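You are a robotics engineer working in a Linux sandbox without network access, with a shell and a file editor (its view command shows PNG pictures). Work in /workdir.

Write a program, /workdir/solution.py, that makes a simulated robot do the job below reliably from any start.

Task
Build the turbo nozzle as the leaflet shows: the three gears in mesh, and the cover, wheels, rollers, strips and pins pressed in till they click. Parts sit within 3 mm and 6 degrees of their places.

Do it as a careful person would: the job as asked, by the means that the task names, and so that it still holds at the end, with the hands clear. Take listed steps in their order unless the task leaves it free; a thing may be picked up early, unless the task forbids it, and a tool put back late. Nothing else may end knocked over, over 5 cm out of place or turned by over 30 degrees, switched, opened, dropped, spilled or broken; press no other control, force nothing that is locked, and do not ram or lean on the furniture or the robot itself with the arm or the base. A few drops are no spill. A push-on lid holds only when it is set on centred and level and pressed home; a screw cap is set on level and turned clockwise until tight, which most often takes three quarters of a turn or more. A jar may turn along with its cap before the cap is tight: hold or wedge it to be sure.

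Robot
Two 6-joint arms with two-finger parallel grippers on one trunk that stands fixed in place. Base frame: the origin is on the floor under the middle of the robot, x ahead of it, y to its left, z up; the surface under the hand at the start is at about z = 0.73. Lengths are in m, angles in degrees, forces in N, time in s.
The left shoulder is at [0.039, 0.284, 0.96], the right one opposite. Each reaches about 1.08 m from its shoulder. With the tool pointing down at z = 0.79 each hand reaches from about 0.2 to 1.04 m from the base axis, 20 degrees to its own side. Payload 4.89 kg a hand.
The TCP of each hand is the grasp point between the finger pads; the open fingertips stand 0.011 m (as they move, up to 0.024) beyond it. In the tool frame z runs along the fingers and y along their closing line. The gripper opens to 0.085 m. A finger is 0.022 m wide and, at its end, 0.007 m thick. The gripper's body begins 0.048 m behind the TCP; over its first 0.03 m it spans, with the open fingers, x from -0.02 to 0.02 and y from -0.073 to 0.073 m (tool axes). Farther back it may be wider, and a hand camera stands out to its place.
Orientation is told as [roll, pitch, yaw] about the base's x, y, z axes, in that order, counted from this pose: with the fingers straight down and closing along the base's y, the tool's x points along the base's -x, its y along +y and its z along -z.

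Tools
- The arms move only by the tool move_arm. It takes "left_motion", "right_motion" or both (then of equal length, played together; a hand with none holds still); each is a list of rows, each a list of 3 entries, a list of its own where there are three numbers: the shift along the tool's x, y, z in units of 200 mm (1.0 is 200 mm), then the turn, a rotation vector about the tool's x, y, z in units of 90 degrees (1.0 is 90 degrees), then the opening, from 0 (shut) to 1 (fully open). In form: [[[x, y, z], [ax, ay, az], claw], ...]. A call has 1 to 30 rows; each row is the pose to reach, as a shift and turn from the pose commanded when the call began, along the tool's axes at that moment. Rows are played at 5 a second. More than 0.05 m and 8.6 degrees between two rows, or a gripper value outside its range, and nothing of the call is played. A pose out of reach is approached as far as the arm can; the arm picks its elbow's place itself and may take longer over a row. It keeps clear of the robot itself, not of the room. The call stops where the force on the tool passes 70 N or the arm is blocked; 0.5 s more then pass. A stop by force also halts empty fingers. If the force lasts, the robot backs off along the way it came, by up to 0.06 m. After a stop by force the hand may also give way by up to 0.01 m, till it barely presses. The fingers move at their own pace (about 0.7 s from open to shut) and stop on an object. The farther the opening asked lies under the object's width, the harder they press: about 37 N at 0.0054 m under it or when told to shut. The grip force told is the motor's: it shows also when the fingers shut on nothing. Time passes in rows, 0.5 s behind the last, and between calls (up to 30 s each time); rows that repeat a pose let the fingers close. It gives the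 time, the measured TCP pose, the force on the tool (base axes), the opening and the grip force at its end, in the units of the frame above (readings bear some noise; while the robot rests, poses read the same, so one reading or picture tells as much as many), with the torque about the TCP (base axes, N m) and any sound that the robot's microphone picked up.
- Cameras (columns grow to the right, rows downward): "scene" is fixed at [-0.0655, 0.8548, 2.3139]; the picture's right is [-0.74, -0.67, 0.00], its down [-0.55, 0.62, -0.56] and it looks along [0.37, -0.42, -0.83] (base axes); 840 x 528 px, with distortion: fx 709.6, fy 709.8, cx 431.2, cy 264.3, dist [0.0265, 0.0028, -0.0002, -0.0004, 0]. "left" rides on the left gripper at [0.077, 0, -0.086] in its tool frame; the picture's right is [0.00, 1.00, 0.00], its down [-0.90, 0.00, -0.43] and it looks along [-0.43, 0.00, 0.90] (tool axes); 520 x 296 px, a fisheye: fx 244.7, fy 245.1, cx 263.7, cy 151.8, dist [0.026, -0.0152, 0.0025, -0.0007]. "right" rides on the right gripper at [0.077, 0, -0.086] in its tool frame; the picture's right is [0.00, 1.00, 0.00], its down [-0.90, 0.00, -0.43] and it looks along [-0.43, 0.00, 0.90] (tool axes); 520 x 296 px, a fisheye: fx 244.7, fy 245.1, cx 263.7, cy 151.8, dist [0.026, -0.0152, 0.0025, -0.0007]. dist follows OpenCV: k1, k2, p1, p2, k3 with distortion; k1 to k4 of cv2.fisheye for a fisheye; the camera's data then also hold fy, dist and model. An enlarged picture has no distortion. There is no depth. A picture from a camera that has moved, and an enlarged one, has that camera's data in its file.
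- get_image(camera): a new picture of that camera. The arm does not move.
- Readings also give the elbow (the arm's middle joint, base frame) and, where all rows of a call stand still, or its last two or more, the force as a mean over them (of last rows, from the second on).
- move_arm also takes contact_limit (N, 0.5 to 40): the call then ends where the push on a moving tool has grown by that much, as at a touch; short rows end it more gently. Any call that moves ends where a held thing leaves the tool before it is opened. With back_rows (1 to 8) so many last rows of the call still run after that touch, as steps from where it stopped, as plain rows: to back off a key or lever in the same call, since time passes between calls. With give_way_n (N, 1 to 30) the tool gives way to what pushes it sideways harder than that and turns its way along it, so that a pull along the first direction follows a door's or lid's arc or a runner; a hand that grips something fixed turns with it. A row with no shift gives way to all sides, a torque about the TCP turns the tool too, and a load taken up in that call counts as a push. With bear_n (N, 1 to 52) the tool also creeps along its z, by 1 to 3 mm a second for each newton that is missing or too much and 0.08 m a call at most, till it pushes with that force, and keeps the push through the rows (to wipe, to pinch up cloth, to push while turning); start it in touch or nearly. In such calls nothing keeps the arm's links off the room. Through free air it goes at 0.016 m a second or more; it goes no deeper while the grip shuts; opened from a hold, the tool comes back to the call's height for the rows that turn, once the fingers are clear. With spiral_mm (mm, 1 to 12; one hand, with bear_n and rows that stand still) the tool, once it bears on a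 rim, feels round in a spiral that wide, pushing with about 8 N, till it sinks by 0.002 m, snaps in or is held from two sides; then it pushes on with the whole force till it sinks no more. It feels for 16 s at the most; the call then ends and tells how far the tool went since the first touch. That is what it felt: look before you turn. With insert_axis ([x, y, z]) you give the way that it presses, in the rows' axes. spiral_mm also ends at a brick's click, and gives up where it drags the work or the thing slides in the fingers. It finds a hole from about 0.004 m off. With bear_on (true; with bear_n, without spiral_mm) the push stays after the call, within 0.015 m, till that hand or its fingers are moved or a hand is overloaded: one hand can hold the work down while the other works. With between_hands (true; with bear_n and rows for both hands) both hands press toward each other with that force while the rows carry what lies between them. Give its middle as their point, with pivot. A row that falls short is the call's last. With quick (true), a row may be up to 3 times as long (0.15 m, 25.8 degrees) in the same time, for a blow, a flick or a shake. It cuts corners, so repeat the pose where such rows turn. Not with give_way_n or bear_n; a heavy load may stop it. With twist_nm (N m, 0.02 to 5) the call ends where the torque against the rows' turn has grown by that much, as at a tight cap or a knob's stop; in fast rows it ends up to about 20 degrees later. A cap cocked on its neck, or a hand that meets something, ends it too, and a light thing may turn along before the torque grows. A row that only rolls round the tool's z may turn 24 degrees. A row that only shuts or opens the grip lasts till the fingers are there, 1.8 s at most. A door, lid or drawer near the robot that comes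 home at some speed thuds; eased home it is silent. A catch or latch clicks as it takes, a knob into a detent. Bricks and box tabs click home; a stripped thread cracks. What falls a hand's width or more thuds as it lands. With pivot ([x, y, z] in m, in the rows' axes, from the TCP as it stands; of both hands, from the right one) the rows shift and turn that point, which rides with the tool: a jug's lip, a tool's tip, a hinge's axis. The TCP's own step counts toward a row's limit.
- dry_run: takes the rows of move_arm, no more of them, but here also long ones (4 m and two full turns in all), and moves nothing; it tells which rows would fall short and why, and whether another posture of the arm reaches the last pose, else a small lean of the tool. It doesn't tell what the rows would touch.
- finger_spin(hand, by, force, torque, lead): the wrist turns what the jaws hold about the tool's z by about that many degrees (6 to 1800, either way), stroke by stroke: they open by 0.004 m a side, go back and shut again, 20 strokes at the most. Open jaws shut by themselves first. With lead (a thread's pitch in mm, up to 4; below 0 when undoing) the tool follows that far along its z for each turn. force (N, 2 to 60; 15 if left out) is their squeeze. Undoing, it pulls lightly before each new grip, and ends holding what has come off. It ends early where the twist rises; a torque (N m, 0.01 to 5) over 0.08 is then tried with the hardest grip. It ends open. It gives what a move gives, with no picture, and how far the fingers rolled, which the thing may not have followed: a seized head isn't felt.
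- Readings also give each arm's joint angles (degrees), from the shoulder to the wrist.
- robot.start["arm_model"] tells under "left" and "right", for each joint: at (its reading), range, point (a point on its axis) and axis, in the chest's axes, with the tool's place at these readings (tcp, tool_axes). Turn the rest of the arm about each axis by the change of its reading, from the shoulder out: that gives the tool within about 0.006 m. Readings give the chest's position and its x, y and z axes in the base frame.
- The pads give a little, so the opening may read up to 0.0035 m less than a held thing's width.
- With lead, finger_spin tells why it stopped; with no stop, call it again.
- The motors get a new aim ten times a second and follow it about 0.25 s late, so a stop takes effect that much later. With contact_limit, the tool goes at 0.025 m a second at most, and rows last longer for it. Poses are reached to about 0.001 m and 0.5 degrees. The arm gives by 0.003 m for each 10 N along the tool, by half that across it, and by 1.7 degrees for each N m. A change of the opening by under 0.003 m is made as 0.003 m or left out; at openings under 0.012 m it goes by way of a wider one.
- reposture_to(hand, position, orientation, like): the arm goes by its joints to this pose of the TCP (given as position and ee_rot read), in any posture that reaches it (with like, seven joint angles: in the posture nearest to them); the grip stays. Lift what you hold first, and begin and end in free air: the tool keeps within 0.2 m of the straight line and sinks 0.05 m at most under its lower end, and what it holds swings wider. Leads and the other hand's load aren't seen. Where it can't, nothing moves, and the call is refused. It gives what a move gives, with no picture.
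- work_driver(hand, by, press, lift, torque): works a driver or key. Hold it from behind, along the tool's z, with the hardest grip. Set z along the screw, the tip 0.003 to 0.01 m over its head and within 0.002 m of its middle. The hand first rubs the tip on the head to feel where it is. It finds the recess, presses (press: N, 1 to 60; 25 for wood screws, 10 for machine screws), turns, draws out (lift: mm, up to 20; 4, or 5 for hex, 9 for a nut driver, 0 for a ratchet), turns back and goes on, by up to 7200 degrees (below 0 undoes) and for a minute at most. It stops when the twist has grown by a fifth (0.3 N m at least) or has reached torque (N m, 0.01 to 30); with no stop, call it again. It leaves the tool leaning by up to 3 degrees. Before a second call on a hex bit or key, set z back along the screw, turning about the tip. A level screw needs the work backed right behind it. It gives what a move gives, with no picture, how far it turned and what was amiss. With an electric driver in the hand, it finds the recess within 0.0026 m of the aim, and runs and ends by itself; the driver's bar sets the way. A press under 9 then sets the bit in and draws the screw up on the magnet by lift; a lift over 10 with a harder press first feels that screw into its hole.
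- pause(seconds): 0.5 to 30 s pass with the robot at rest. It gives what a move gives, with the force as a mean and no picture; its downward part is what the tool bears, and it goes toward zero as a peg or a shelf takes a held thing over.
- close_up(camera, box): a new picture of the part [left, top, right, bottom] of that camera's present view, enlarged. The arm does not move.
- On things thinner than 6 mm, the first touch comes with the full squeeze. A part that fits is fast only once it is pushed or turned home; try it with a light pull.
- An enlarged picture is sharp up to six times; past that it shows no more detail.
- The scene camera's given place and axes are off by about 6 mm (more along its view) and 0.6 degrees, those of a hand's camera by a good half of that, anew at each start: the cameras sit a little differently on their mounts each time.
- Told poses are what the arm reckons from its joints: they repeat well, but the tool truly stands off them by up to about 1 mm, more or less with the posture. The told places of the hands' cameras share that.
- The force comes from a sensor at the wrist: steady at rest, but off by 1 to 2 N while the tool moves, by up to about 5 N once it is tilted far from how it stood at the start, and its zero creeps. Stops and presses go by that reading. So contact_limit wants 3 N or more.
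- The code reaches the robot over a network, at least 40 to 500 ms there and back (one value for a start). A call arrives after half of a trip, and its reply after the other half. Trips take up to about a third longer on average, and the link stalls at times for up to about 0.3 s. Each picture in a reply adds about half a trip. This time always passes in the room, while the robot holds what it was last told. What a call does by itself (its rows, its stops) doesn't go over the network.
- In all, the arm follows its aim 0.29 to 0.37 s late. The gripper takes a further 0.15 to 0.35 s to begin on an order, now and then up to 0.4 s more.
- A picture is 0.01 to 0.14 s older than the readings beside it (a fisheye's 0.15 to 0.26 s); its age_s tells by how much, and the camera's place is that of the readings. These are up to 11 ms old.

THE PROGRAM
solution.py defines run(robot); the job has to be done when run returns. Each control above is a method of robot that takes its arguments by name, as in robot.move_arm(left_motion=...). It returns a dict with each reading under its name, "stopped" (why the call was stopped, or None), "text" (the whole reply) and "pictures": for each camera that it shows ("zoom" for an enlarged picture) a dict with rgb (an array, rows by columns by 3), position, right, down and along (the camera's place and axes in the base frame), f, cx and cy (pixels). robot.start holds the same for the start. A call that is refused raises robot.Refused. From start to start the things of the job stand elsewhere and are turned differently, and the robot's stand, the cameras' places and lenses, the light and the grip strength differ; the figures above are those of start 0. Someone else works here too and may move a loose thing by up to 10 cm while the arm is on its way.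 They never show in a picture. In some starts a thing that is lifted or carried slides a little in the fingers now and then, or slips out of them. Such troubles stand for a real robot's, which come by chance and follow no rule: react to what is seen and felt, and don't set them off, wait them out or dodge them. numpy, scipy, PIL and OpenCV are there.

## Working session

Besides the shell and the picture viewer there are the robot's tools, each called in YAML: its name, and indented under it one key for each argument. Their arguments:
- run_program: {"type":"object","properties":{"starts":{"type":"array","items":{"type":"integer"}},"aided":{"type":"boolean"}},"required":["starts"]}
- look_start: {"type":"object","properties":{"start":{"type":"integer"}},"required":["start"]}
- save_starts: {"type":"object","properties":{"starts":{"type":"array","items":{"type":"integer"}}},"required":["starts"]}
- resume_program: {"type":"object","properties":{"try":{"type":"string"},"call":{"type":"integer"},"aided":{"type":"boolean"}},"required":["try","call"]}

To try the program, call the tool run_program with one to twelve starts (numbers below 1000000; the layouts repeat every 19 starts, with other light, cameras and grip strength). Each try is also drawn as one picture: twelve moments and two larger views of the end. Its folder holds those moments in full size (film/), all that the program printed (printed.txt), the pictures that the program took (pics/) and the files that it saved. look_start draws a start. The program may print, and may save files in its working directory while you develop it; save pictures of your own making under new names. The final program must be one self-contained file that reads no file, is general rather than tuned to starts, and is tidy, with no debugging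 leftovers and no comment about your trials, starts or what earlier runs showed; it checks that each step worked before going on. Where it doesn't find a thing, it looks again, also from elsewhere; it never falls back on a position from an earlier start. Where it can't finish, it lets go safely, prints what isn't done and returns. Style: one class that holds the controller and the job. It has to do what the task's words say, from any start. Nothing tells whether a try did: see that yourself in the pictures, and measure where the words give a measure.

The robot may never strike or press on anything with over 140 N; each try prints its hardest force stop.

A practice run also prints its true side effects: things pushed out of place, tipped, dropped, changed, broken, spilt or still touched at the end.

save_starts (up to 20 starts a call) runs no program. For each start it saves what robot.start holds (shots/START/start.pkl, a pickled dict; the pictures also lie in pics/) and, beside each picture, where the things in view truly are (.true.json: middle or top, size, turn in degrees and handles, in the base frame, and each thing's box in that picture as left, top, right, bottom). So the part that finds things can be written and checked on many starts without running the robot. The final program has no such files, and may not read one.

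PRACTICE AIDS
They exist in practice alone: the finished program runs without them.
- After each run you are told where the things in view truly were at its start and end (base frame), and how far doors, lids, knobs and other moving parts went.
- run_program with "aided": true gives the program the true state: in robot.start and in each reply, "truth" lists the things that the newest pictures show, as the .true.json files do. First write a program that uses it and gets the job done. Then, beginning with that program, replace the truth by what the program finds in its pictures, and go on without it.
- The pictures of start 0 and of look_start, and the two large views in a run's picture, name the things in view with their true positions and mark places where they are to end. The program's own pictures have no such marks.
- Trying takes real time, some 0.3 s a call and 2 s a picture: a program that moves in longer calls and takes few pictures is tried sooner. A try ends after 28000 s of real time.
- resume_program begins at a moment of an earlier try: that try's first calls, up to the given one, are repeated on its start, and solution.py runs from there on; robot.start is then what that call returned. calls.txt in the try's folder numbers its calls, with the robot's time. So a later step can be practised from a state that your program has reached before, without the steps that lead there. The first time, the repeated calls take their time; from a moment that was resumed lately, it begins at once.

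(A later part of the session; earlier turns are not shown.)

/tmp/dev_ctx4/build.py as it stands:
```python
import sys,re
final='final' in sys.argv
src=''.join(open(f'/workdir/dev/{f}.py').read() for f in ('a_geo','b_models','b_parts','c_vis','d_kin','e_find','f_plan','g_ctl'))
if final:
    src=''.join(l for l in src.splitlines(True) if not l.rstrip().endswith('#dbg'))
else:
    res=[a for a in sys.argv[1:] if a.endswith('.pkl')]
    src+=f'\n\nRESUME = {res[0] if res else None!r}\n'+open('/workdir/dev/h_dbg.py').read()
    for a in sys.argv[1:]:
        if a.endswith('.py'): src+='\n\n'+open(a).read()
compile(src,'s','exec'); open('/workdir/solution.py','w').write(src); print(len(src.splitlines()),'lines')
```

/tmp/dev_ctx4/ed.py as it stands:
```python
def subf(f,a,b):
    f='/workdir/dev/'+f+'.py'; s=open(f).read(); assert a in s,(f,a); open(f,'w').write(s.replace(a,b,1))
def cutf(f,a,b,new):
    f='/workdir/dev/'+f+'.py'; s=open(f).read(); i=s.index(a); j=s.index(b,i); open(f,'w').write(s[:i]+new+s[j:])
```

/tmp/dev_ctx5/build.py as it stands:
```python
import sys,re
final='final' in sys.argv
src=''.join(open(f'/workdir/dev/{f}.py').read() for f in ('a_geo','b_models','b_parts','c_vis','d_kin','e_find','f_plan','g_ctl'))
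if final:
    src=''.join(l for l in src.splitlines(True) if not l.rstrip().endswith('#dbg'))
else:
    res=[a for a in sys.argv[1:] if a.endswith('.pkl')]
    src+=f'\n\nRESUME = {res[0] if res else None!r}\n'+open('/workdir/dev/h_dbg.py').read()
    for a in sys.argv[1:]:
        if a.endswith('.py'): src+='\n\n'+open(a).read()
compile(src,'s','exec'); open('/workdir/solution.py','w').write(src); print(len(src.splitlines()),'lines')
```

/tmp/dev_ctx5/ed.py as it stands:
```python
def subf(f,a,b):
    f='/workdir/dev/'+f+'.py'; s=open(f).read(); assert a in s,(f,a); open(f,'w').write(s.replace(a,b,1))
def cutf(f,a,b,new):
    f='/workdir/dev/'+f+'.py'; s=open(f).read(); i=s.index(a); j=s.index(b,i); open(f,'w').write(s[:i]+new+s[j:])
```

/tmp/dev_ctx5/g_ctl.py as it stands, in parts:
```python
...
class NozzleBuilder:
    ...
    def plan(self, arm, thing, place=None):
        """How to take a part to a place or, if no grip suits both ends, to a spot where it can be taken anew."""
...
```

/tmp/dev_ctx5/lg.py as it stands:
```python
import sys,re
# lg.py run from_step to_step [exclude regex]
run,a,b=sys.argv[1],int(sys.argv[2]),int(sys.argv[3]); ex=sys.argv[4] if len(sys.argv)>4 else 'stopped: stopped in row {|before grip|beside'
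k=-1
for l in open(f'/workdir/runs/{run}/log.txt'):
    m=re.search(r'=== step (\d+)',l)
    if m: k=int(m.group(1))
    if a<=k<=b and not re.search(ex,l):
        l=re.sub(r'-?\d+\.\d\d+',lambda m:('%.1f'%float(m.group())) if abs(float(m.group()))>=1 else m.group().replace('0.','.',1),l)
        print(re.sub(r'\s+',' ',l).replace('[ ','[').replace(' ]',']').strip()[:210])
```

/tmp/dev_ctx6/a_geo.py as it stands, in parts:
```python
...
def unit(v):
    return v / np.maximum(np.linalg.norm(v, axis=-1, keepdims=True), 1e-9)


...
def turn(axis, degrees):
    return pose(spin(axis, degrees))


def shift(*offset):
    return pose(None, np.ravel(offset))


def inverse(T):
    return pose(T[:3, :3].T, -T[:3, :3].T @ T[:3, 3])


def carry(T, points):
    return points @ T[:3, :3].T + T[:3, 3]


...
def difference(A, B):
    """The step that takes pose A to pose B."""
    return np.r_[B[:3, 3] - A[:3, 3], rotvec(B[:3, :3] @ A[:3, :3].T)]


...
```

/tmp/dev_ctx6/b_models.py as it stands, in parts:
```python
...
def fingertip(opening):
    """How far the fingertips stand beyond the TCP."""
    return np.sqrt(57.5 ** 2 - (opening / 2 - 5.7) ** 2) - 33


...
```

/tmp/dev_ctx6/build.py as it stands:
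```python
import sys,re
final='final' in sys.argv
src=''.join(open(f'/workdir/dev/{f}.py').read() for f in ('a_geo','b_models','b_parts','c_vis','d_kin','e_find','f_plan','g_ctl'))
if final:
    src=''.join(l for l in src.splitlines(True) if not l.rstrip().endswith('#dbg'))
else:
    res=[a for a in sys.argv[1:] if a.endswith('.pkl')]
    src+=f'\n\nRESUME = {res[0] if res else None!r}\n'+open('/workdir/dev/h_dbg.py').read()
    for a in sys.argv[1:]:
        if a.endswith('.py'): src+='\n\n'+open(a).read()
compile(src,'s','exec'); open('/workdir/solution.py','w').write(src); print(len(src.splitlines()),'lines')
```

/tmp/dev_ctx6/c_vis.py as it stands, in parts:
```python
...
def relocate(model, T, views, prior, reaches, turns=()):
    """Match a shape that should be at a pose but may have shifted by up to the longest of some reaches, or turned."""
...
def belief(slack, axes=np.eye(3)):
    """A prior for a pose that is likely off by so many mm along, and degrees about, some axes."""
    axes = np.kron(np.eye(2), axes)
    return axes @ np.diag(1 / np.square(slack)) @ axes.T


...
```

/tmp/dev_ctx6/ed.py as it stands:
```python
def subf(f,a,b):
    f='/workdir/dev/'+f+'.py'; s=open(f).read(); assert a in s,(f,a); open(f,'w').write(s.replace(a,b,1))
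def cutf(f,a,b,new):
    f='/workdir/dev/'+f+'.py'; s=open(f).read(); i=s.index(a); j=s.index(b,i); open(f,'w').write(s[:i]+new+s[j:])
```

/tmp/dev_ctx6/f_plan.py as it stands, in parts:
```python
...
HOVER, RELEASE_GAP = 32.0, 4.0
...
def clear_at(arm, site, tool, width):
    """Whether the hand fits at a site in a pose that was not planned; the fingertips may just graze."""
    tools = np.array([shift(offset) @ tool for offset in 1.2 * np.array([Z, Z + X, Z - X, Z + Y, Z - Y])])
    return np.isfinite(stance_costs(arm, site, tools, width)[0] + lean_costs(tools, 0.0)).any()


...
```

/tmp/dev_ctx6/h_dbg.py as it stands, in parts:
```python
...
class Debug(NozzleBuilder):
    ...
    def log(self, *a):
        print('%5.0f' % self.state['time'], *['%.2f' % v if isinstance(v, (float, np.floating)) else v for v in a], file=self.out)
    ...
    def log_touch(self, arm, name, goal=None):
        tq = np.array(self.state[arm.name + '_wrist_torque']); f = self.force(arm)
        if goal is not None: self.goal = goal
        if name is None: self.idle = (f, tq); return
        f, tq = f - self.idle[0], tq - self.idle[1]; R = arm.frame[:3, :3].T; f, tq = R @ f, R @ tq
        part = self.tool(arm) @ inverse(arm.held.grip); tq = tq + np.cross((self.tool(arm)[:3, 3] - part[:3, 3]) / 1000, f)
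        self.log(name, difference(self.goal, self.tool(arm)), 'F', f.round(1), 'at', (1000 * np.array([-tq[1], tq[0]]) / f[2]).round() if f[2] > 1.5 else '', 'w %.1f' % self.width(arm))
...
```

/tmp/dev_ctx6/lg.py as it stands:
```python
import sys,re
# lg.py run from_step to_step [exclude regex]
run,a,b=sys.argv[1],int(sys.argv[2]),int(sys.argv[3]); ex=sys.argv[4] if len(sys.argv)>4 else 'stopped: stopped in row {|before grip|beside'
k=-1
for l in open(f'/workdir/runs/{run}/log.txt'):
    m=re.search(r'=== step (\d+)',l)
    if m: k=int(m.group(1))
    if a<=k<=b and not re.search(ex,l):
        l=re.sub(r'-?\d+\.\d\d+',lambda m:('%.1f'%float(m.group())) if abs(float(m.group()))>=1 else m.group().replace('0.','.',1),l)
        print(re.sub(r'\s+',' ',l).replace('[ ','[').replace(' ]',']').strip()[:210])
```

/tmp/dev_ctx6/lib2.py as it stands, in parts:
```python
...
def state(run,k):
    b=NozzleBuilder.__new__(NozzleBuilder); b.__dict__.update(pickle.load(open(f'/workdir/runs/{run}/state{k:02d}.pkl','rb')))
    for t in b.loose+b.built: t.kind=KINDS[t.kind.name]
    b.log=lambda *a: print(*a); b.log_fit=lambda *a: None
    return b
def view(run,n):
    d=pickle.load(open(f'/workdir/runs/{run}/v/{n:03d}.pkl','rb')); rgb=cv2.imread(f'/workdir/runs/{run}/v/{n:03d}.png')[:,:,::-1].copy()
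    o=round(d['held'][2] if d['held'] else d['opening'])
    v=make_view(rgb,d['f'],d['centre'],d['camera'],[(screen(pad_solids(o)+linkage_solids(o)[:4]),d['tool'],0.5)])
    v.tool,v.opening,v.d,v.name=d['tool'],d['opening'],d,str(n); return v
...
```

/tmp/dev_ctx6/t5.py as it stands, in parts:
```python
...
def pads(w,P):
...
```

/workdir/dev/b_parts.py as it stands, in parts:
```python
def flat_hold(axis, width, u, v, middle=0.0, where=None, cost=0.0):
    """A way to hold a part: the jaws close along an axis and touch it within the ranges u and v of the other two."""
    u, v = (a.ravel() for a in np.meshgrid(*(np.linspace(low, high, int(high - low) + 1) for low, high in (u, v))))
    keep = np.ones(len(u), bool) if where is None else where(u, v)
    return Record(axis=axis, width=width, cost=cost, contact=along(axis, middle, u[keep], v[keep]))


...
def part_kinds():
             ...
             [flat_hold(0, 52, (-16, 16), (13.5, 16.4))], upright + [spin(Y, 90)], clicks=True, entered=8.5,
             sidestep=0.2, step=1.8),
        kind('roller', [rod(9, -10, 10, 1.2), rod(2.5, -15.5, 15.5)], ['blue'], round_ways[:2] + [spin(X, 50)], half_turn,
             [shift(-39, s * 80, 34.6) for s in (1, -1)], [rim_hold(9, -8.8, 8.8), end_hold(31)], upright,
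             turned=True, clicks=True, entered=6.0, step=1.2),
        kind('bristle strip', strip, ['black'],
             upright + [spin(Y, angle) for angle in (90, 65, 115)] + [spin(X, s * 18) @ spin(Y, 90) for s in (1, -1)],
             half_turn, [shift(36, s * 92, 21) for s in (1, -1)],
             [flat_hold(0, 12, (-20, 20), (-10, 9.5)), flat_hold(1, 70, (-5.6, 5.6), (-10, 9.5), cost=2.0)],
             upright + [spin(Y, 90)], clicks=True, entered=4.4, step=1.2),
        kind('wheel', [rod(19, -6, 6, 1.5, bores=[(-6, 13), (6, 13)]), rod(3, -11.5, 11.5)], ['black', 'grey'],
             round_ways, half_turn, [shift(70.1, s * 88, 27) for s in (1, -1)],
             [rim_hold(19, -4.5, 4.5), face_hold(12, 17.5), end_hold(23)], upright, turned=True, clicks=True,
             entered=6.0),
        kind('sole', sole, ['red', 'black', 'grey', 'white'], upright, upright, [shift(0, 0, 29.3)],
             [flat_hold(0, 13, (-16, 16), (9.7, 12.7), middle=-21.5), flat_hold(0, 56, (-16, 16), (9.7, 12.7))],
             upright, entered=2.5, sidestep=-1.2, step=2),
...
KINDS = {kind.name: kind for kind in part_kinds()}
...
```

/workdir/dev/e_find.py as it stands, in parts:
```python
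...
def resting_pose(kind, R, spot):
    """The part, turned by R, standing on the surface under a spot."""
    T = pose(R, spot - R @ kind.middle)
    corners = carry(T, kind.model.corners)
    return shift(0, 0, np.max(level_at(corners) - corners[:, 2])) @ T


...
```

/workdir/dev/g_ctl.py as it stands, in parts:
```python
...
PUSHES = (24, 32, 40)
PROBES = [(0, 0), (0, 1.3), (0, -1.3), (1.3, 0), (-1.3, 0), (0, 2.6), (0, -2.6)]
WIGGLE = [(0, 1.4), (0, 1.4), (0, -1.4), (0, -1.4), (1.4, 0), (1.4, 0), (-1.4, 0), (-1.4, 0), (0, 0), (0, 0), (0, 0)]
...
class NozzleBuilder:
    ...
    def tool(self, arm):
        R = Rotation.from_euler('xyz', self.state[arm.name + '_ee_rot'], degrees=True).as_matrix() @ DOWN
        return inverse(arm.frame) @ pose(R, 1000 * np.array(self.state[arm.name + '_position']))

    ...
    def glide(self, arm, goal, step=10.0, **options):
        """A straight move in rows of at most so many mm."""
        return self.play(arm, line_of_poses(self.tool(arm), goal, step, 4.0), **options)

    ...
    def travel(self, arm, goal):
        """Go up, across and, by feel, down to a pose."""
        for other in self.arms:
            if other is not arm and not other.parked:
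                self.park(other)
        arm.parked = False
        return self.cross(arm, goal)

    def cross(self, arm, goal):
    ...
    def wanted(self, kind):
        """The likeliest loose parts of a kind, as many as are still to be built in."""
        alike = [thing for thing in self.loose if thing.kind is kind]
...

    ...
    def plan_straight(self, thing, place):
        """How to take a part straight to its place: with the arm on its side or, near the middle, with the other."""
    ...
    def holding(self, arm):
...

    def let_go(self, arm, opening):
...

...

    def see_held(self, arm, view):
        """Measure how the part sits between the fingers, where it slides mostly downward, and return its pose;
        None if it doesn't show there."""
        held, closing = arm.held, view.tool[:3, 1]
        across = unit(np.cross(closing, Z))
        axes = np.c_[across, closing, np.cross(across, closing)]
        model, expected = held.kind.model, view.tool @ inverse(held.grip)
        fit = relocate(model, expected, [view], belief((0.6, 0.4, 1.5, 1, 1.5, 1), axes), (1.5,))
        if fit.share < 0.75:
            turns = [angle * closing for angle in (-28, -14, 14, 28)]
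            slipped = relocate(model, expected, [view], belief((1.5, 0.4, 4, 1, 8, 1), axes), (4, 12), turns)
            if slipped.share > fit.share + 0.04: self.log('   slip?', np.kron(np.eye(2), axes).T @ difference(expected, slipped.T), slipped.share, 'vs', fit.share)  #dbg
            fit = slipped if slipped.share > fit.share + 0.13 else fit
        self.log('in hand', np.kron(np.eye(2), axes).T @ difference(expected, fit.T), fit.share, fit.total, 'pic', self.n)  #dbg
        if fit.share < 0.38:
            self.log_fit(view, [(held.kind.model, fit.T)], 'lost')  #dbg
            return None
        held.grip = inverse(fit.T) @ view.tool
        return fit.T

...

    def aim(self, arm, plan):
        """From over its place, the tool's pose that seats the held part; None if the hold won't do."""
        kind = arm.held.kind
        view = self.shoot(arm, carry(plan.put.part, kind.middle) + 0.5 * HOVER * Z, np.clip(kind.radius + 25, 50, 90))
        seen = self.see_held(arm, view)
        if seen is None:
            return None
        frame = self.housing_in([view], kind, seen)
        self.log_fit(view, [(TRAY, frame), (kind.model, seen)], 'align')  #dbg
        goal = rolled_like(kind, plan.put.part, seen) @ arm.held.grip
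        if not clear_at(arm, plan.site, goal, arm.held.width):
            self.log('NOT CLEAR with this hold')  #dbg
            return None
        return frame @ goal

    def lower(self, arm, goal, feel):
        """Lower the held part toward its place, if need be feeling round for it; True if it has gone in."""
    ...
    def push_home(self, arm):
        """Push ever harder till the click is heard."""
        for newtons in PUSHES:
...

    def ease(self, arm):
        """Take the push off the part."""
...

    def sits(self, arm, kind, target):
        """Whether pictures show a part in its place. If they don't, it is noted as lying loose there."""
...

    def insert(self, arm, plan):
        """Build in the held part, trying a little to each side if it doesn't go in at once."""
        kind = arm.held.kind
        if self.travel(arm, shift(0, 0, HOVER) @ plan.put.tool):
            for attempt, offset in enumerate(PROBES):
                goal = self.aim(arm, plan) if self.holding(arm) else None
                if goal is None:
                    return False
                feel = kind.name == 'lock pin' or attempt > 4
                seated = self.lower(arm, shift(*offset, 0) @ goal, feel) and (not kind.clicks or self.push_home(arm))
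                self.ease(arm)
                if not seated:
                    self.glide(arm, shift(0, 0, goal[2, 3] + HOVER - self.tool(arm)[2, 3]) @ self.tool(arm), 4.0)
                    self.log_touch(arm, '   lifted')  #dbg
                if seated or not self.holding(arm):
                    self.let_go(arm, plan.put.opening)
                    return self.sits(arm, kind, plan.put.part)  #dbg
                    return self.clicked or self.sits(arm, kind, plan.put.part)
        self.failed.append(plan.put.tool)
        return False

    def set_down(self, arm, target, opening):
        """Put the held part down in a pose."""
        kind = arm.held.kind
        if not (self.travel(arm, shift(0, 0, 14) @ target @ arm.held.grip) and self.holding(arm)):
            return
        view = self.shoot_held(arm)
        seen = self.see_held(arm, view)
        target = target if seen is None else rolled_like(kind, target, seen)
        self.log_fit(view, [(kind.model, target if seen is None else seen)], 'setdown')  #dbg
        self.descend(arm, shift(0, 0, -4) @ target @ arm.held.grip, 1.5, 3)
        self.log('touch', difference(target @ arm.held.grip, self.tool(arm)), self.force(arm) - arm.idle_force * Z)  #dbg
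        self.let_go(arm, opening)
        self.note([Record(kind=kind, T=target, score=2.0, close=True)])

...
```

```bash
cd /workdir; cat dev/f_plan.py
```

```text
# ---------------------------------------------------------------- planning grips (housing's frame)

CELL, MAP_REACH, TALLEST = 0.5, 190, 52.0
MARGINS, MARGIN_COSTS = (0.6, 1.3, 2.5, 4.5), (np.inf, 5.0, 1.8, 0.6, 0.0)
HOVER, RELEASE_GAP = 32.0, 4.0


def relief(placed, middle):
    """Height maps of the scene around a spot, one for each margin; placed lists (solids, pose, growth)."""
    corner = middle[:2] - MAP_REACH
    ticks = np.arange(0, 2 * MAP_REACH, CELL)
    grid = np.stack(np.meshgrid(corner[0] + ticks, corner[1] + ticks, indexing='ij'), -1).astype(np.float32)
    top = level_at(grid).astype(np.float32)
    for solids, T, growth in placed:
        for solid in solids:
            spots = carry(T, solid.corners)[:, :2] - corner
            low, high = np.clip([(spots.min(0) - growth) / CELL, (spots.max(0) + growth) / CELL + 2], 0, len(ticks)).astype(int)
            window = np.s_[low[0]:high[0], low[1]:high[1]]
            normals = solid.normals @ T[:3, :3].T
            rise = np.where(np.abs(normals[:, 2]) < 1e-4, 1e-4, normals[:, 2])
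            heights = (solid.offsets + growth + normals @ T[:3, 3] - grid[window] @ normals[:, :2].T) / rise
            roof, floor = heights[..., rise > 0].min(-1), heights[..., rise < 0].max(-1)
            top[window] = np.where(roof >= floor, np.maximum(top[window], roof), top[window])
    maps = []
    for margin in MARGINS:
        size = 2 * int(round(margin / CELL)) + 1
        level = cv2.dilate(top, cv2.getStructuringElement(cv2.MORPH_ELLIPSE, (size, size))) + min(margin, 0.5 * margin + 0.7)
        maps.append(np.pad(level, 1, constant_values=TALLEST))
    return Record(corner=corner - 1.5 * CELL, maps=np.stack(maps).reshape(len(MARGINS), -1), size=len(ticks) + 2)


def skin(solids, spacing):
    """Points spread over the surfaces of some solids."""
    points = []
    for solid in solids:
        for a, b, c in solid.corners[ConvexHull(solid.corners).simplices]:
            count = int(max(np.linalg.norm(b - a), np.linalg.norm(c - a), np.linalg.norm(c - b)) / spacing) + 1
            u, v = (w.reshape(-1, 1) / count for w in np.triu_indices(count + 1))
            points.append(a + v * (b - a) + u * (c - b))
    points = np.vstack([solid.corners for solid in solids] + points)
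    return points[np.sort(np.unique(np.floor(points / spacing), axis=0, return_index=True)[1])]


@lru_cache(maxsize=None)
def hand_points(opening):
    """Points on the gripper: those near the fingertips, and the rest."""
    linkage, tip = linkage_solids(opening), fingertip(opening)
    fingers = np.vstack([skin(pad_solids(opening)[2:], 2.5), skin([linkage[0], linkage[2]], 4.0)])
    pads = np.vstack([solid.corners for solid in pad_solids(opening)])
    near = np.vstack([pads, fingers[fingers[:, 2] > tip - 14]])
    far = np.vstack([fingers[fingers[:, 2] <= tip - 14][::2], skin([linkage[1], linkage[3]], 10), skin(linkage[4:7], 12),
                     skin(linkage[7:], 45)])
    return near.astype(np.float32), far.astype(np.float32)


@lru_cache(maxsize=None)
def hand_corners(opening):
    corners = np.vstack([solid.corners for solid in pad_solids(opening) + linkage_solids(opening)])
    return corners[ConvexHull(corners).vertices]


def placed_points(poses, points):
    return points @ poses[..., :3, :3].swapaxes(-1, -2).astype(np.float32) + poses[..., None, :3, 3].astype(np.float32)


def margins_kept(ground, poses, points):
    """For each tool pose, how many of the margins the points keep from the scene."""
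    world = placed_points(poses, points)
    cells = np.clip(((world[..., :2] - ground.corner) / CELL).astype(np.int32), 0, ground.size - 1)
    cells = cells[..., 0] * ground.size + cells[..., 1]
    return sum((world[..., 2] > level[cells]).all(-1).astype(int) for level in ground.maps)


def room_to_spare(arm, poses, leaflet, opening=40):
    """How far, at tool poses, the arm stays from the end of its reach, the leaflet, the walls and the table."""
    stance = posture(arm, arm.frame @ poses)
    links = carry(inverse(arm.frame), stance.links)
    hand = placed_points(poses, hand_points(opening)[1][::4])
    gaps = [stance.spare, links[..., 2].min(-1) - 125]
    for points, margin in ((links, 70), (hand, 8)):
        nearest = np.minimum(depth_outside(leaflet, points), np.minimum(BACK_WALL - points[..., 0], points[..., 1] - SIDE_WALL))
        gaps.append(nearest.min(-1) - margin)
    return np.min(gaps, 0)


@lru_cache(maxsize=None)
def grips_for(name):
    """All tool poses (in the part's frame) that hold a kind of part, with their widths and how poor each is."""
    kind = KINDS[name]
    body = skin(kind.model.solids, 2.0)
    poses, widths, costs = [], [], []
    for hold in kind.holds:
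        closing, middle = np.eye(3)[hold.axis], hold.contact.mean(0)
        wider = body[np.abs((body - middle) @ closing) > hold.width / 2 + 0.4]
        wider = wider[np.abs((wider - middle) @ closing) < hold.width / 2 + 14]
        for angle in [0] if kind.turned and hold.axis == 1 else np.arange(0, 360, 7.5):
            ahead = spin(closing, angle) @ -Z
            across = np.cross(closing, ahead)
            first = np.min((hold.contact - middle) @ ahead)
            for depth in first + np.array([3.5, 4.5, 5.5, 6.5, 8, 10, 12, 15, 19]):
                for offset in (0, -3, 3, -6, 6, -9, 9):
                    tip = middle + depth * ahead + offset * across
                    inside = [pad_margin((tip - points) @ ahead, (points - tip) @ across) for points in (hold.contact, wider)]
                    bite, touching = inside[0].max(), hold.contact[inside[0] > 0.5]
                    palm = body[((tip - body) @ ahead > 55) & (np.abs((body - tip) @ across) < 22)]
                    if bite < 2.5 or np.any(inside[1] > -1.2) or len(palm):
                        continue
                    spread = np.sqrt(touching.var(0).sum())
                    cost = 0.25 * max(6 - bite, 0) ** 2 + 0.6 * max(4.5 - spread, 0) + (offset / 9) ** 2
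                    for s in (1, -1):
                        poses.append(pose(np.c_[s * across, s * closing, ahead], tip - fingertip(hold.width) * ahead))
                        widths.append(hold.width)
                        costs.append(cost + hold.cost)
    return Record(poses=np.array(poses), widths=np.array(widths), costs=np.array(costs))


def pad_margin(behind, sideways):
    """How far points lie inside the outline of a pad, given their distances behind its tip and beside its middle."""
    edge = 11 - np.abs(sideways)
    return np.minimum(np.minimum(behind, edge), (behind + edge - 3) / np.sqrt(2))


def levelled(kind, T):
    """A turned part's pose, rolled about its axis so that its x lies level."""
    if not kind.turned:
        return T
    level = unit(np.cross(T[:3, 1], Z)) if abs(T[2, 1]) < 0.999 else unit(np.cross(T[:3, 1], np.cross(X, T[:3, 1])))
    return pose(np.c_[level, T[:3, 1], np.cross(level, T[:3, 1])], T[:3, 3])


def look_alikes(kind, T):
    """All poses in which the part fills the same room as in pose T."""
    rolls = np.arange(0, 360, 7.5) if kind.turned else [0]
    return np.array([levelled(kind, T) @ pose(twin @ spin(Y, roll)) for twin in kind.twins for roll in rolls])


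def rolled_like(kind, T, other):
    """A turned part's pose, rolled about its axis to come nearest to another pose."""
    return T @ turn(Y, rotvec(inverse(T) @ other)[1]) if kind.turned else T


def misplacement(kind, T, other):
    """How far any point of a part lies between two of its poses; a turned part may roll."""
    corners = kind.model.corners
    return np.linalg.norm(carry(rolled_like(kind, T, other), corners) - carry(other, corners), axis=1).max()


def lean_costs(tools, weight):
    """A cost for tool poses that lean, most of all when one finger lies over the other."""
    tilt, slope = np.degrees(np.arccos(np.clip(-tools[..., 2, 2], -1, 1))), np.degrees(np.arcsin(np.abs(tools[..., 2, 1]).clip(0, 1)))
    return np.where((tilt < 62) & (slope < 42), weight * (tilt / 30) ** 2 + (slope / 14) ** 2, np.inf)


def stance_costs(arm, site, tools, width):
    """The costs of tool poses at a site where the jaws close on or let go of a width, and the opening for each."""
    best, openings = np.full(len(tools), np.inf), np.zeros(len(tools))
    corners = placed_points(tools, hand_corners(round(width)))
    live = np.flatnonzero(corners[..., 2].min(-1) > TABLE_LEVEL + 0.5)
    kept = margins_kept(site.ground, tools[live], hand_points(round(width))[0])
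    live, kept = live[kept > 0], kept[kept > 0]
    spare = np.minimum(*(room_to_spare(arm, tools[live] @ shift(0, 0, -back), site.leaflet) for back in (0, HOVER + 20)))
    live, kept, spare = live[spare > 0], kept[spare > 0], spare[spare > 0]
    stance = posture(arm, arm.frame @ tools[live])
    extra = (stance.angles[:, 3] / 170) ** 2 + np.maximum(1 - spare / 25, 0)
    for failed in site.failed:
        alike = np.abs(np.sum(tools[live, :3, 1:3] * failed[:3, 1:3], 1)).min(-1) > np.cos(np.radians(12))
        extra = extra + 4 * (alike & (np.linalg.norm(tools[live, :3, 3] - failed[:3, 3], axis=1) < 14))
    for gap, gap_cost in site.gaps:
        opening = round(min(width + gap, FULL_OPENING))
        near, far = (margins_kept(site.ground, tools[live], points) for points in hand_points(opening))
        costs = np.take(MARGIN_COSTS, np.minimum(np.minimum(kept, near), np.take((0, 0, 1, 2, 4), far))) + gap_cost + extra
        better = costs < best[live]
        best[live[better]], openings[live[better]] = costs[better], opening
    return best, openings


def clear_at(arm, site, tool, width):
    """Whether the hand fits at a site in a pose that was not planned; the fingertips may just graze."""
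    tools = np.array([shift(offset) @ tool for offset in 1.2 * np.array([Z, Z + X, Z - X, Z + Y, Z - Y])])
    return np.isfinite(stance_costs(arm, site, tools, width)[0] + lean_costs(tools, 0.0)).any()


def plan_transfer(arm, kind, source, target, ceiling=40.0):
    """The best grip that takes a part from one site to another: its cost, its width and, for both sites, the
    part's pose, the tool's pose and the opening. None if there is no such grip."""
    grips = grips_for(kind.name)
    sites = (target, source)
    leans = []
    for site in sites:
        rows = np.einsum('sj,gjk->gsk', site.poses[:, 2, :3], grips.poses[:, :3, :3])
        leans.append(lean_costs(np.broadcast_to(rows[..., None, :], rows.shape[:2] + (3, 3)), site.weight) + site.costs)
    bounds = grips.costs + leans[0].min(1) + leans[1].min(1)
    order = np.argsort(bounds, kind='stable')
    best = None
    for start in range(0, len(order), 60):
        chunk = order[start:start + 60]
        chunk = chunk[bounds[chunk] < ceiling - 0.3]
        for width in np.unique(grips.widths[chunk]):
            batch, totals, ends = chunk[grips.widths[chunk] == width], bounds.copy(), []
            for site, lean in zip(sites, leans):
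                extra = lean[batch] - lean[batch].min(1, keepdims=True)
                rows, columns = np.nonzero(extra < np.minimum(ceiling - totals[batch], 6)[:, None])
                costs, openings = np.full(extra.shape, np.inf), np.zeros(extra.shape)
                costs[rows, columns], openings[rows, columns] = \
                    stance_costs(arm, site, site.poses[columns] @ grips.poses[batch[rows]], width)
                chosen = np.argmin(costs + extra, 1)
                totals[batch] += (costs + extra)[np.arange(len(batch)), chosen]
                ends.append((site.poses[chosen], openings[np.arange(len(batch)), chosen]))
            i = np.argmin(totals[batch])
            if totals[batch[i]] < ceiling:
                ceiling, grip = totals[batch[i]], grips.poses[batch[i]]
                put, take = (Record(part=parts[i], tool=parts[i] @ grip, opening=openings[i]) for parts, openings in ends)
                best = Record(arm=arm, cost=ceiling, grip=grip, width=width, take=take, put=put, site=target, final=False)
    return best


def site_of(poses, placed, leaflet, taking, costs=0.0, failed=()):
    """Where a part lies or is to lie, with the scene around it and the tool poses that did not work there."""
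    gaps = ((12, 0.0), (8, 0.5), (5, 1.5)) if taking else ((7, 0.0), (RELEASE_GAP, 0.5))
    return Record(poses=poses, ground=relief(placed, poses[0, :3, 3]), leaflet=leaflet, gaps=gaps, costs=costs,
                  weight=1.0 if taking else 1.3, failed=failed)


def free_spots(placed, leaflet, near, side):
    """Roomy spots on the board or the table for setting a part down, the best first."""
    spots = np.stack(np.meshgrid(np.arange(-190.0, 200, 10), side * np.arange(-40.0, 500 if side > 0 else 380, 10), [0.0]), -1).reshape(-1, 3)
    room = np.abs(depth_outside(box(BOARD_X, BOARD_Y, (-200, 200)), spots)) + 12
    room = np.minimum(room, depth_outside(leaflet, spots) - 30)
    for solids, T, _ in placed:
        outlines = [solid.corners for solid in solids] if len(solids) < 100 else [np.vstack([s.corners for s in solids])]
        for corners in outlines:
            low, high = (end(carry(T, corners)[:, :2], 0) for end in (np.min, np.max))
            room = np.minimum(room, np.linalg.norm(np.maximum(np.maximum(low - spots[:, :2], spots[:, :2] - high), 0), axis=1))
    merit = np.minimum(room, 75) - 0.06 * np.linalg.norm(spots[:, :2] - near[:2], axis=1) - 12 * ~on_board(spots)
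    chosen = []
    for spot in spots[np.argsort(-merit)][:400]:
        if len(chosen) < 3 and all(np.linalg.norm(spot - other) > 70 for other in chosen):
            chosen.append(spot)
    return chosen


def set_down_site(kind, spot, placed, leaflet, side):
    """The ways to leave a part at a spot; those from which it is easily built in cost least. A part on its side is
    best taken again with its top toward the arm's own side, where the hand has room to lean."""
    poses, costs = [], []
    for rank, stand in enumerate(kind.stands):
        for yaw in range(-180, 180, 30):
            for roll in (0, 180) if kind.turned else (0,):
                poses.append(resting_pose(kind, spin(Z, yaw) @ stand @ spin(Y, roll), spot))
                costs.append(10 * rank + 3 * (1 - side * poses[-1][1, 2]) if rank else 0.4 * abs(np.sin(np.radians(yaw))))
    return site_of(np.array(poses), placed, leaflet, False, np.array(costs))
```

```bash
cd /workdir; cp -r dev /tmp/dev_ctx7; cat > /tmp/e1.py <<'EOF'
exec(open('/workdir/dev/ed.py').read())
subf('g_ctl',"PROBES = [(0, 0), (0, 1.3), (0, -1.3), (1.3, 0), (-1.3, 0), (0, 2.6), (0, -2.6)]",
 "PROBES = [(0, 0), (0, 0.8), (0, -0.8), (1.3, 0), (-1.3, 0), (0, 1.8), (0, -1.8)]")
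cutf('g_ctl',"    def see_held(self, arm, view):","        self.log('in hand'",'''    def see_held(self, arm, view, bumped=False):
        """Measure how the part sits between the fingers and return its pose; None if it doesn't show there.
        It slides mostly downward, and once it has been bumped it may well have turned between the pads."""
        held, closing = arm.held, view.tool[:3, 1]
        across = unit(np.cross(closing, Z))
        axes = np.c_[across, closing, np.cross(across, closing)]
        model, expected = held.kind.model, view.tool @ inverse(held.grip)
        fit = relocate(model, expected, [view], belief((0.6, 0.4, 1.5, 1, 1.5, 1), axes), (1.5,))
        if bumped or fit.share < 0.75:
            turns = [angle * closing for angle in (-28, -14, -6, 6, 14, 28)]
            slipped = relocate(model, expected, [view], belief((1.5, 0.4, 4, 1, 8, 1), axes), (4, 12), turns)
            if slipped.share > fit.share + 0.02: self.log('   slip?', np.kron(np.eye(2), axes).T @ difference(expected, slipped.T), slipped.share, 'vs', fit.share)  #dbg
            fit = slipped if slipped.share > fit.share + (0.03 if bumped else 0.13) else fit
''')
subf('g_ctl',"    def aim(self, arm, plan):","    def aim(self, arm, plan, bumped):")
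subf('g_ctl',"        seen = self.see_held(arm, view)\n        if seen is None:\n            return None\n        frame","        seen = self.see_held(arm, view, bumped)\n        if seen is None:\n            return None\n        frame")
cutf('g_ctl',"    def insert(self, arm, plan):","    def set_down(self",'''    def insert(self, arm, plan):
        """Build in the held part, trying a little to each side if it doesn't go in at once. A hold with which it
        twice goes in but doesn't click is given up."""
        kind, entries = arm.held.kind, 0
        probes = PROBES if self.travel(arm, shift(0, 0, HOVER) @ plan.put.tool) else []
        for attempt, offset in enumerate(probes):
            goal = self.aim(arm, plan, attempt > 0) if self.holding(arm) and entries < 2 else None
            if goal is None:
                break
            entered = self.lower(arm, shift(*offset, 0) @ goal, kind.name == 'lock pin' or attempt > 4)
            seated = entered and (not kind.clicks or self.push_home(arm))
            entries += entered
            self.ease(arm)
            if not seated:
                self.glide(arm, shift(0, 0, goal[2, 3] + HOVER - self.tool(arm)[2, 3]) @ self.tool(arm), 4.0)
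                self.log_touch(arm, '   lifted')  #dbg
            if seated or not self.holding(arm):
                self.let_go(arm, plan.put.opening)
                return self.sits(arm, kind, plan.put.part)  #dbg
                return self.clicked or self.sits(arm, kind, plan.put.part)
        self.failed.append(plan.put.tool)
        return False

''')
EOF
python3 /tmp/e1.py; python3 dev/build.py; ls runs | tail -15; python3 dev/lg.py 027_start173 9 9 | head -60
```

```text
1956 lines
021_start70
021_start72
021_start73
027_start101
027_start102
027_start103
027_start123
027_start129
027_start132
027_start144
027_start151
027_start165
027_start173
027_start176
027_start61
496 === step 9 bristle strip call 233 real 1297 cpu 71
504 inspect bristle strip -> bristle strip [-107.4 -402.1 -7.6] [-1. 0. .02] 1.1 .60 .90 -.44 pic 83
504 plan right VIA c24.2 w70 1/ 0> 0/ 0 open 82 77 to [-190. -163. -7.4] tip [0.9 0. 0.] pic 83
524 gripped 70.0 70.0 41.7 [.45 .05 0.4] [.61 -0.2 .25 .15 .17 -.25]
526 in hand [-.28 -.26 .94 -.12 -.02 .12] .66 182 pic 85
536 in hand [-.23 .51 .46 -.11 1.5 -.17] .60 182 pic 86
539 touch [-.34 -.18 1.5 -.11 -.22 -.13] [0.3 0. 0.4]
548 inspect bristle strip -> bristle strip [-189.4 -162.7 -8.1] [-1. .01 .01] 1.1 .64 .89 -1.3 pic 88
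548 plan right VIA c24.4 w70 1/ 1> 0/ 0 open 82 77 to [-140. -13. -7.4] tip [0.9 0. 0.] pic 88
572 gripped 70.0 70.0 41.6 [.33 .05 .95] [.51 -.62 .05 -.08 -.09 .23]
573 in hand [-1.3 .04 .85 .29 -.73 -.48] .61 181 pic 90
581 in hand [-.13 -.07 0.2 .17 .15 .11] .62 181 pic 91
584 touch [.53 -.06 2.0 .06 -.01 .37] [0.4 0.2 0.4]
594 inspect bristle strip -> bristle strip [-139.8 -12.8 -7.4] [-1. .01 .02] 1.0 .59 .89 -.52 pic 93
594 plan right VIA c8.1 w70 -51/ 1> 38/ 0 open 82 77 to [-140. -120. -3.] tip [4.4 0. .83] pic 93
611 gripped 70.0 70.0 41.5 [.75 .37 -0.7] [-.35 -0.2 0.2 0.2 .13 .08]
612 in hand [-.77 .05 -.11 -.15 .11 -.05] .73 156 pic 95
623 in hand [.02 .03 .89 -.07 -.13 -.08] .79 155 pic 96
626 touch [-.31 .43 2.8 -.19 .08 -.04] [0.7 -0.3 1.]
634 inspect bristle strip -> bristle strip [-140.2 -120.0 -4.1] [-.01 -0. 1.] 1.0 .61 .79 -1.3 pic 98
634 plan right final c2.7 w12 1/ 1> 0/ 0 open 24 16 to [36. -92. 21.] tip [0. 0. 3.5] pic 98
648 gripped 11.6 12.0 42.1 [.26 .41 .17] [.24 -.27 -.27 -.05 .05 -0.1]
650 in hand [-.73 -.14 2.1 .65 3.0 -.14] .69 205 pic 100
656 in hand [-.32 .09 .38 .08 .37 -.06] .63 205 pic 101
656 housing here [-0.4 -.04 .52 0. -.01 .08] .51 894
656 NOT CLEAR with this hold
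659 LAY ASIDE [-139.9 -120.3 -1.6]
665 in hand [-.19 0.3 .12 .53 .16 0.5] .72 199 pic 102
669 touch [.25 -.23 .66 -.02 -.02 .39] [0.5 0.4 0.4]
679 inspect bristle strip -> bristle strip [-139.1 -119.9 -3.6] [.01 .01 1.] .97 .62 .70 -.85 pic 104
679 plan right final c2.7 w12 1/ 1> 0/ 0 open 24 16 to [36. -92. 21.] tip [0. 0. 3.5] pic 104
692 gripped 11.6 12.0 42.1 [.46 .25 .04] [.13 -.02 .01 .05 .18 .28]
694 in hand [-.47 -.09 2.0 .62 3.1 -.05] .70 205 pic 106
700 in hand [-.38 .14 .45 .15 0.4 -.01] .65 197 pic 107
700 housing here [-.62 -.05 .48 .01 -.01 .08] .51 903
700 NOT CLEAR with this hold
702 LAY ASIDE [-139.9 -120.3 -1.5]
709 in hand [-.17 .36 .58 0.5 .84 .41] .71 208 pic 108
713 touch [.19 .01 1.6 0.1 -.03 .25] [0.4 0. 0.4]
723 inspect bristle strip -> bristle strip [-139.3 -119.8 -3.6] [-.01 .02 1.] .94 .58 .71 -1.4 pic 110
723 plan right final c2.7 w12 -1/ 1> 0/ 0 open 24 16 to [36. -92. 21.] tip [0. 0. 3.5] pic 110
737 gripped 11.6 12.0 41.7 [.49 -.13 .06] [-.41 -.04 .35 -.24 0. .15]
739 in hand [-.44 .22 2.2 .75 3.2 .22] .71 200 pic 112
745 in hand [-0.4 .05 .42 .06 .41 .12] .65 204 pic 113
745 housing here [-.45 .16 0.5 0. -0. .07] .53 922
745 NOT CLEAR with this hold
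748 LAY ASIDE [-140.0 -120.3 -1.7]
754 in hand [-.11 .09 .41 -.09 .83 .01] .71 205 pic 114
758 touch [.54 -.04 1.5 -.37 .01 -.15] [0.5 0.2 0.3]
768 inspect bristle strip -> bristle strip [-138.9 -119.7 -3.7] [-.01 -.01 1.] .98 .62 .71 -.96 pic 116
768 plan right final c2.7 w12 1/ 1> 0/ 0 open 24 16 to [36. -92. 21.] tip [0. 0. 3.5] pic 116
781 gripped 11.6 12.0 41.3 [.45 -.09 -.06] [-.46 -.34 .04 -0.1 .04 .15]
783 in hand [-.25 -.09 2.3 .84 3.0 -.26] .70 205 pic 118
788 in hand [-.24 .16 .24 .05 .35 .08] .62 197 pic 119
788 housing here [-.62 .01 .56 .01 -.02 .09] .51 913
788 NOT CLEAR with this hold
791 LAY ASIDE [-139.9 -120.3 -1.7]
798 in hand [-.21 .31 .18 .59 .13 .48] .73 207 pic 120
801 touch [.22 .21 .91 .25 -.08 .01] [0.7 0.3 0.4]
811 inspect bristle strip -> bristle strip [-139.2 -119.7 -3.3] [-.01 -.01 1.] .95 .61 .68 -.53 pic 122
```

```bash
cd /workdir; cat dev/lib2.py; cat > /tmp/t40.py <<'EOF'
import sys; sys.path.insert(0,'/workdir/dev')
exec(open('/workdir/dev/lib2.py').read())
EOF
sed -n 1,30p dev/t34.py
```

```text
import pickle, sys, time, json, glob, os
for f in ('a_geo','b_models','b_parts','c_vis','d_kin','e_find','f_plan','g_ctl','devtools'): exec(compile(open(f'/workdir/dev/{f}.py').read(),f,'exec'))
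np.set_printoptions(linewidth=200,suppress=True,precision=2); cv2.setNumThreads(1)
def state(run,k):
    b=NozzleBuilder.__new__(NozzleBuilder); b.__dict__.update(pickle.load(open(f'/workdir/runs/{run}/state{k:02d}.pkl','rb')))
    for t in b.loose+b.built: t.kind=KINDS[t.kind.name]
    b.log=lambda *a: print(*a); b.log_fit=lambda *a: None
    return b
def view(run,n):
    d=pickle.load(open(f'/workdir/runs/{run}/v/{n:03d}.pkl','rb')); rgb=cv2.imread(f'/workdir/runs/{run}/v/{n:03d}.png')[:,:,::-1].copy()
    o=round(d['held'][2] if d['held'] else d['opening'])
    v=make_view(rgb,d['f'],d['centre'],d['camera'],[(screen(pad_solids(o)+linkage_solids(o)[:4]),d['tool'],0.5)])
    v.tool,v.opening,v.d,v.name=d['tool'],d['opening'],d,str(n); return v
def grid(ims,cols):
    ims=list(ims)+[0*ims[0]]*(-len(ims)%cols); return np.vstack([np.hstack(ims[i:i+cols]) for i in range(0,len(ims),cols)])
import re,glob,sys
for f in sorted(glob.glob('runs/027*/log.txt')+glob.glob('runs/020*/log.txt')):
    L=open(f).read().split('\n'); step=-1
    for i,l in enumerate(L):
        m=re.search(r'=== step (\d+)',l)
        if m: step=int(m[1])
        if step in (8,9) and 'plan' in l and 'final' in l:
            ins=[x for x in L[max(0,i-4):i] if ' inspect' in x][-1]
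            out=[f[5:17],str(step),re.search(r'w\d+.*?open',l)[0][:-5],'tip',re.search(r'tip \[(.*?)\]',l)[1].split()[-1],'up',re.findall(r'\[(.*?)\]',ins)[1].split()[2],'gap',ins.split()[-3]]
            for x in L[i+1:i+22]:
                v=re.findall(r'\[(.*?)\]',x); v=v[0].split() if v else []
                if 'before grip' in x: out+=['| pre',v[2]]
                elif 'in hand' in x: out+=['hand %s/%s'%(v[2],v[4])]
                elif 'NOT CLEAR' in x: out+=['NOTCLEAR']; break
                elif re.search(r'\d (touch|   push|   leaned|   eased)',x): out+=[x.split()[1][0]+':'+v[2]]
                elif 'seated' in x: out+=['seat',v[2]]; break
                elif 'plan' in x: break
            print(' '.join(out))
```

```bash
cd /workdir; export OMP_NUM_THREADS=1 OPENBLAS_NUM_THREADS=1; cat > dev/t40.py <<'EOF'
exec(open('/workdir/dev/lib2.py').read())
for k in range(15):
    b=state('027_start101',k)
    steps=[(kind,p) for kind in KINDS.values() for p in kind.places]
    kind,place=steps[k]
    th=b.wanted(kind)[0]
    th.T=resting_pose(kind,kind.stands[0],np.array([-130.,th.T[1,3],0])); th.close=True
    b.loose=[th]
    p=b.plan_straight(th,place)
    if p is None: print(k,kind.name,'none'); continue
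    arm=p.arm; cl=p.put.tool[:3,1]
    def ok(dz,tilt):
        g=p.put.tool.copy(); g=shift(0,0,-dz)@g
        g=shift(place[:3,3])@turn(cl,tilt)@shift(-place[:3,3])@g
        return clear_at(arm,p.site,g,p.width)
    dz=[d for d in np.arange(0,12,0.5) if ok(d,0)]
    t=[a for a in range(-30,31,2) if ok(0,a)]; t2=[a for a in range(-30,31,2) if ok(2,a)]
    print(k,kind.name,'w',p.width,'cost %.1f'%p.cost,'tip',carry(p.grip,Z*fingertip(p.width)),'deeper ok to',max(dz),'tilt',min(t),max(t),'at 2 deeper',(min(t2),max(t2)) if t2 else None)
EOF
python3 dev/t40.py
```

```text
0 bearing block w 13 cost 0.0 tip [ 0.   0.  10.5] deeper ok to 11.5 tilt -30 30 at 2 deeper (-30, 30)
1 bearing block w 13 cost 0.0 tip [ 0.   0.  10.5] deeper ok to 11.5 tilt -30 20 at 2 deeper (-30, 20)
2 idler gear w 8.0 cost 1.3 tip [0.  0.  6.5] deeper ok to 2.5 tilt -30 22 at 2 deeper (-4, 4)
3 turbine w 31.2 cost 0.0 tip [ 0.   0.  11.5] deeper ok to 7.0 tilt -30 22 at 2 deeper (-30, 22)
4 brush roll w 30 cost 2.7 tip [ 0.    3.42 -2.99] deeper ok to 6.5 tilt -30 30 at 2 deeper (-30, 30)
5 cover w 52 cost 0.4 tip [ 0.   0.  10.9] deeper ok to 4.0 tilt -30 28 at 2 deeper (-30, 30)
6 roller w 18 cost 1.1 tip [ 0.   0.  -5.5] deeper ok to 9.5 tilt -30 30 at 2 deeper (-30, 30)
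7 roller w 18 cost 1.0 tip [ 0.   0.  -5.5] deeper ok to 9.5 tilt -30 30 at 2 deeper (-30, 30)
8 bristle strip w 12 cost 2.6 tip [0. 0. 3.] deeper ok to 1.5 tilt -24 24 at 2 deeper (-16, -14)
9 bristle strip w 12 cost 2.8 tip [0. 0. 3.] deeper ok to 1.5 tilt -28 24 at 2 deeper (4, 16)
10 wheel w 12 cost 0.0 tip [ 0.  0. 10.] deeper ok to 6.0 tilt -30 22 at 2 deeper (-30, 22)
11 wheel w 12 cost 0.0 tip [ 0.  0. 10.] deeper ok to 6.0 tilt -30 30 at 2 deeper (-30, 30)
12 sole w 13 cost 8.4 tip [-21.5    2.98  10.88] deeper ok to 2.0 tilt -30 12 at 2 deeper (-22, 2)
13 lock pin w 17.6 cost 8.0 tip [ 0.    0.87 -1.25] deeper ok to 7.0 tilt -30 8 at 2 deeper (-30, 8)
14 lock pin w 17.6 cost 7.3 tip [ 0.   -0.51  0.24] deeper ok to 5.0 tilt -16 30 at 2 deeper (-12, 30)
```

```bash
cd /workdir; export OMP_NUM_THREADS=1 OPENBLAS_NUM_THREADS=1; python3 - <<'EOF'
exec(open('/workdir/dev/ed.py').read())
subf('b_parts',"flat_hold(0, 12, (-20, 20), (-10, 9.5))","flat_hold(0, 12, (-20, 20), (-10, 10.5))")
EOF
python3 dev/t40.py | sed -n 9,10p; python3 dev/build.py
```

```text
8 bristle strip w 12 cost 2.6 tip [0. 0. 4.] deeper ok to 2.5 tilt -28 30 at 2 deeper (-20, 16)
9 bristle strip w 12 cost 2.8 tip [0. 0. 4.] deeper ok to 2.5 tilt -30 28 at 2 deeper (-20, 20)
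1956 lines
```

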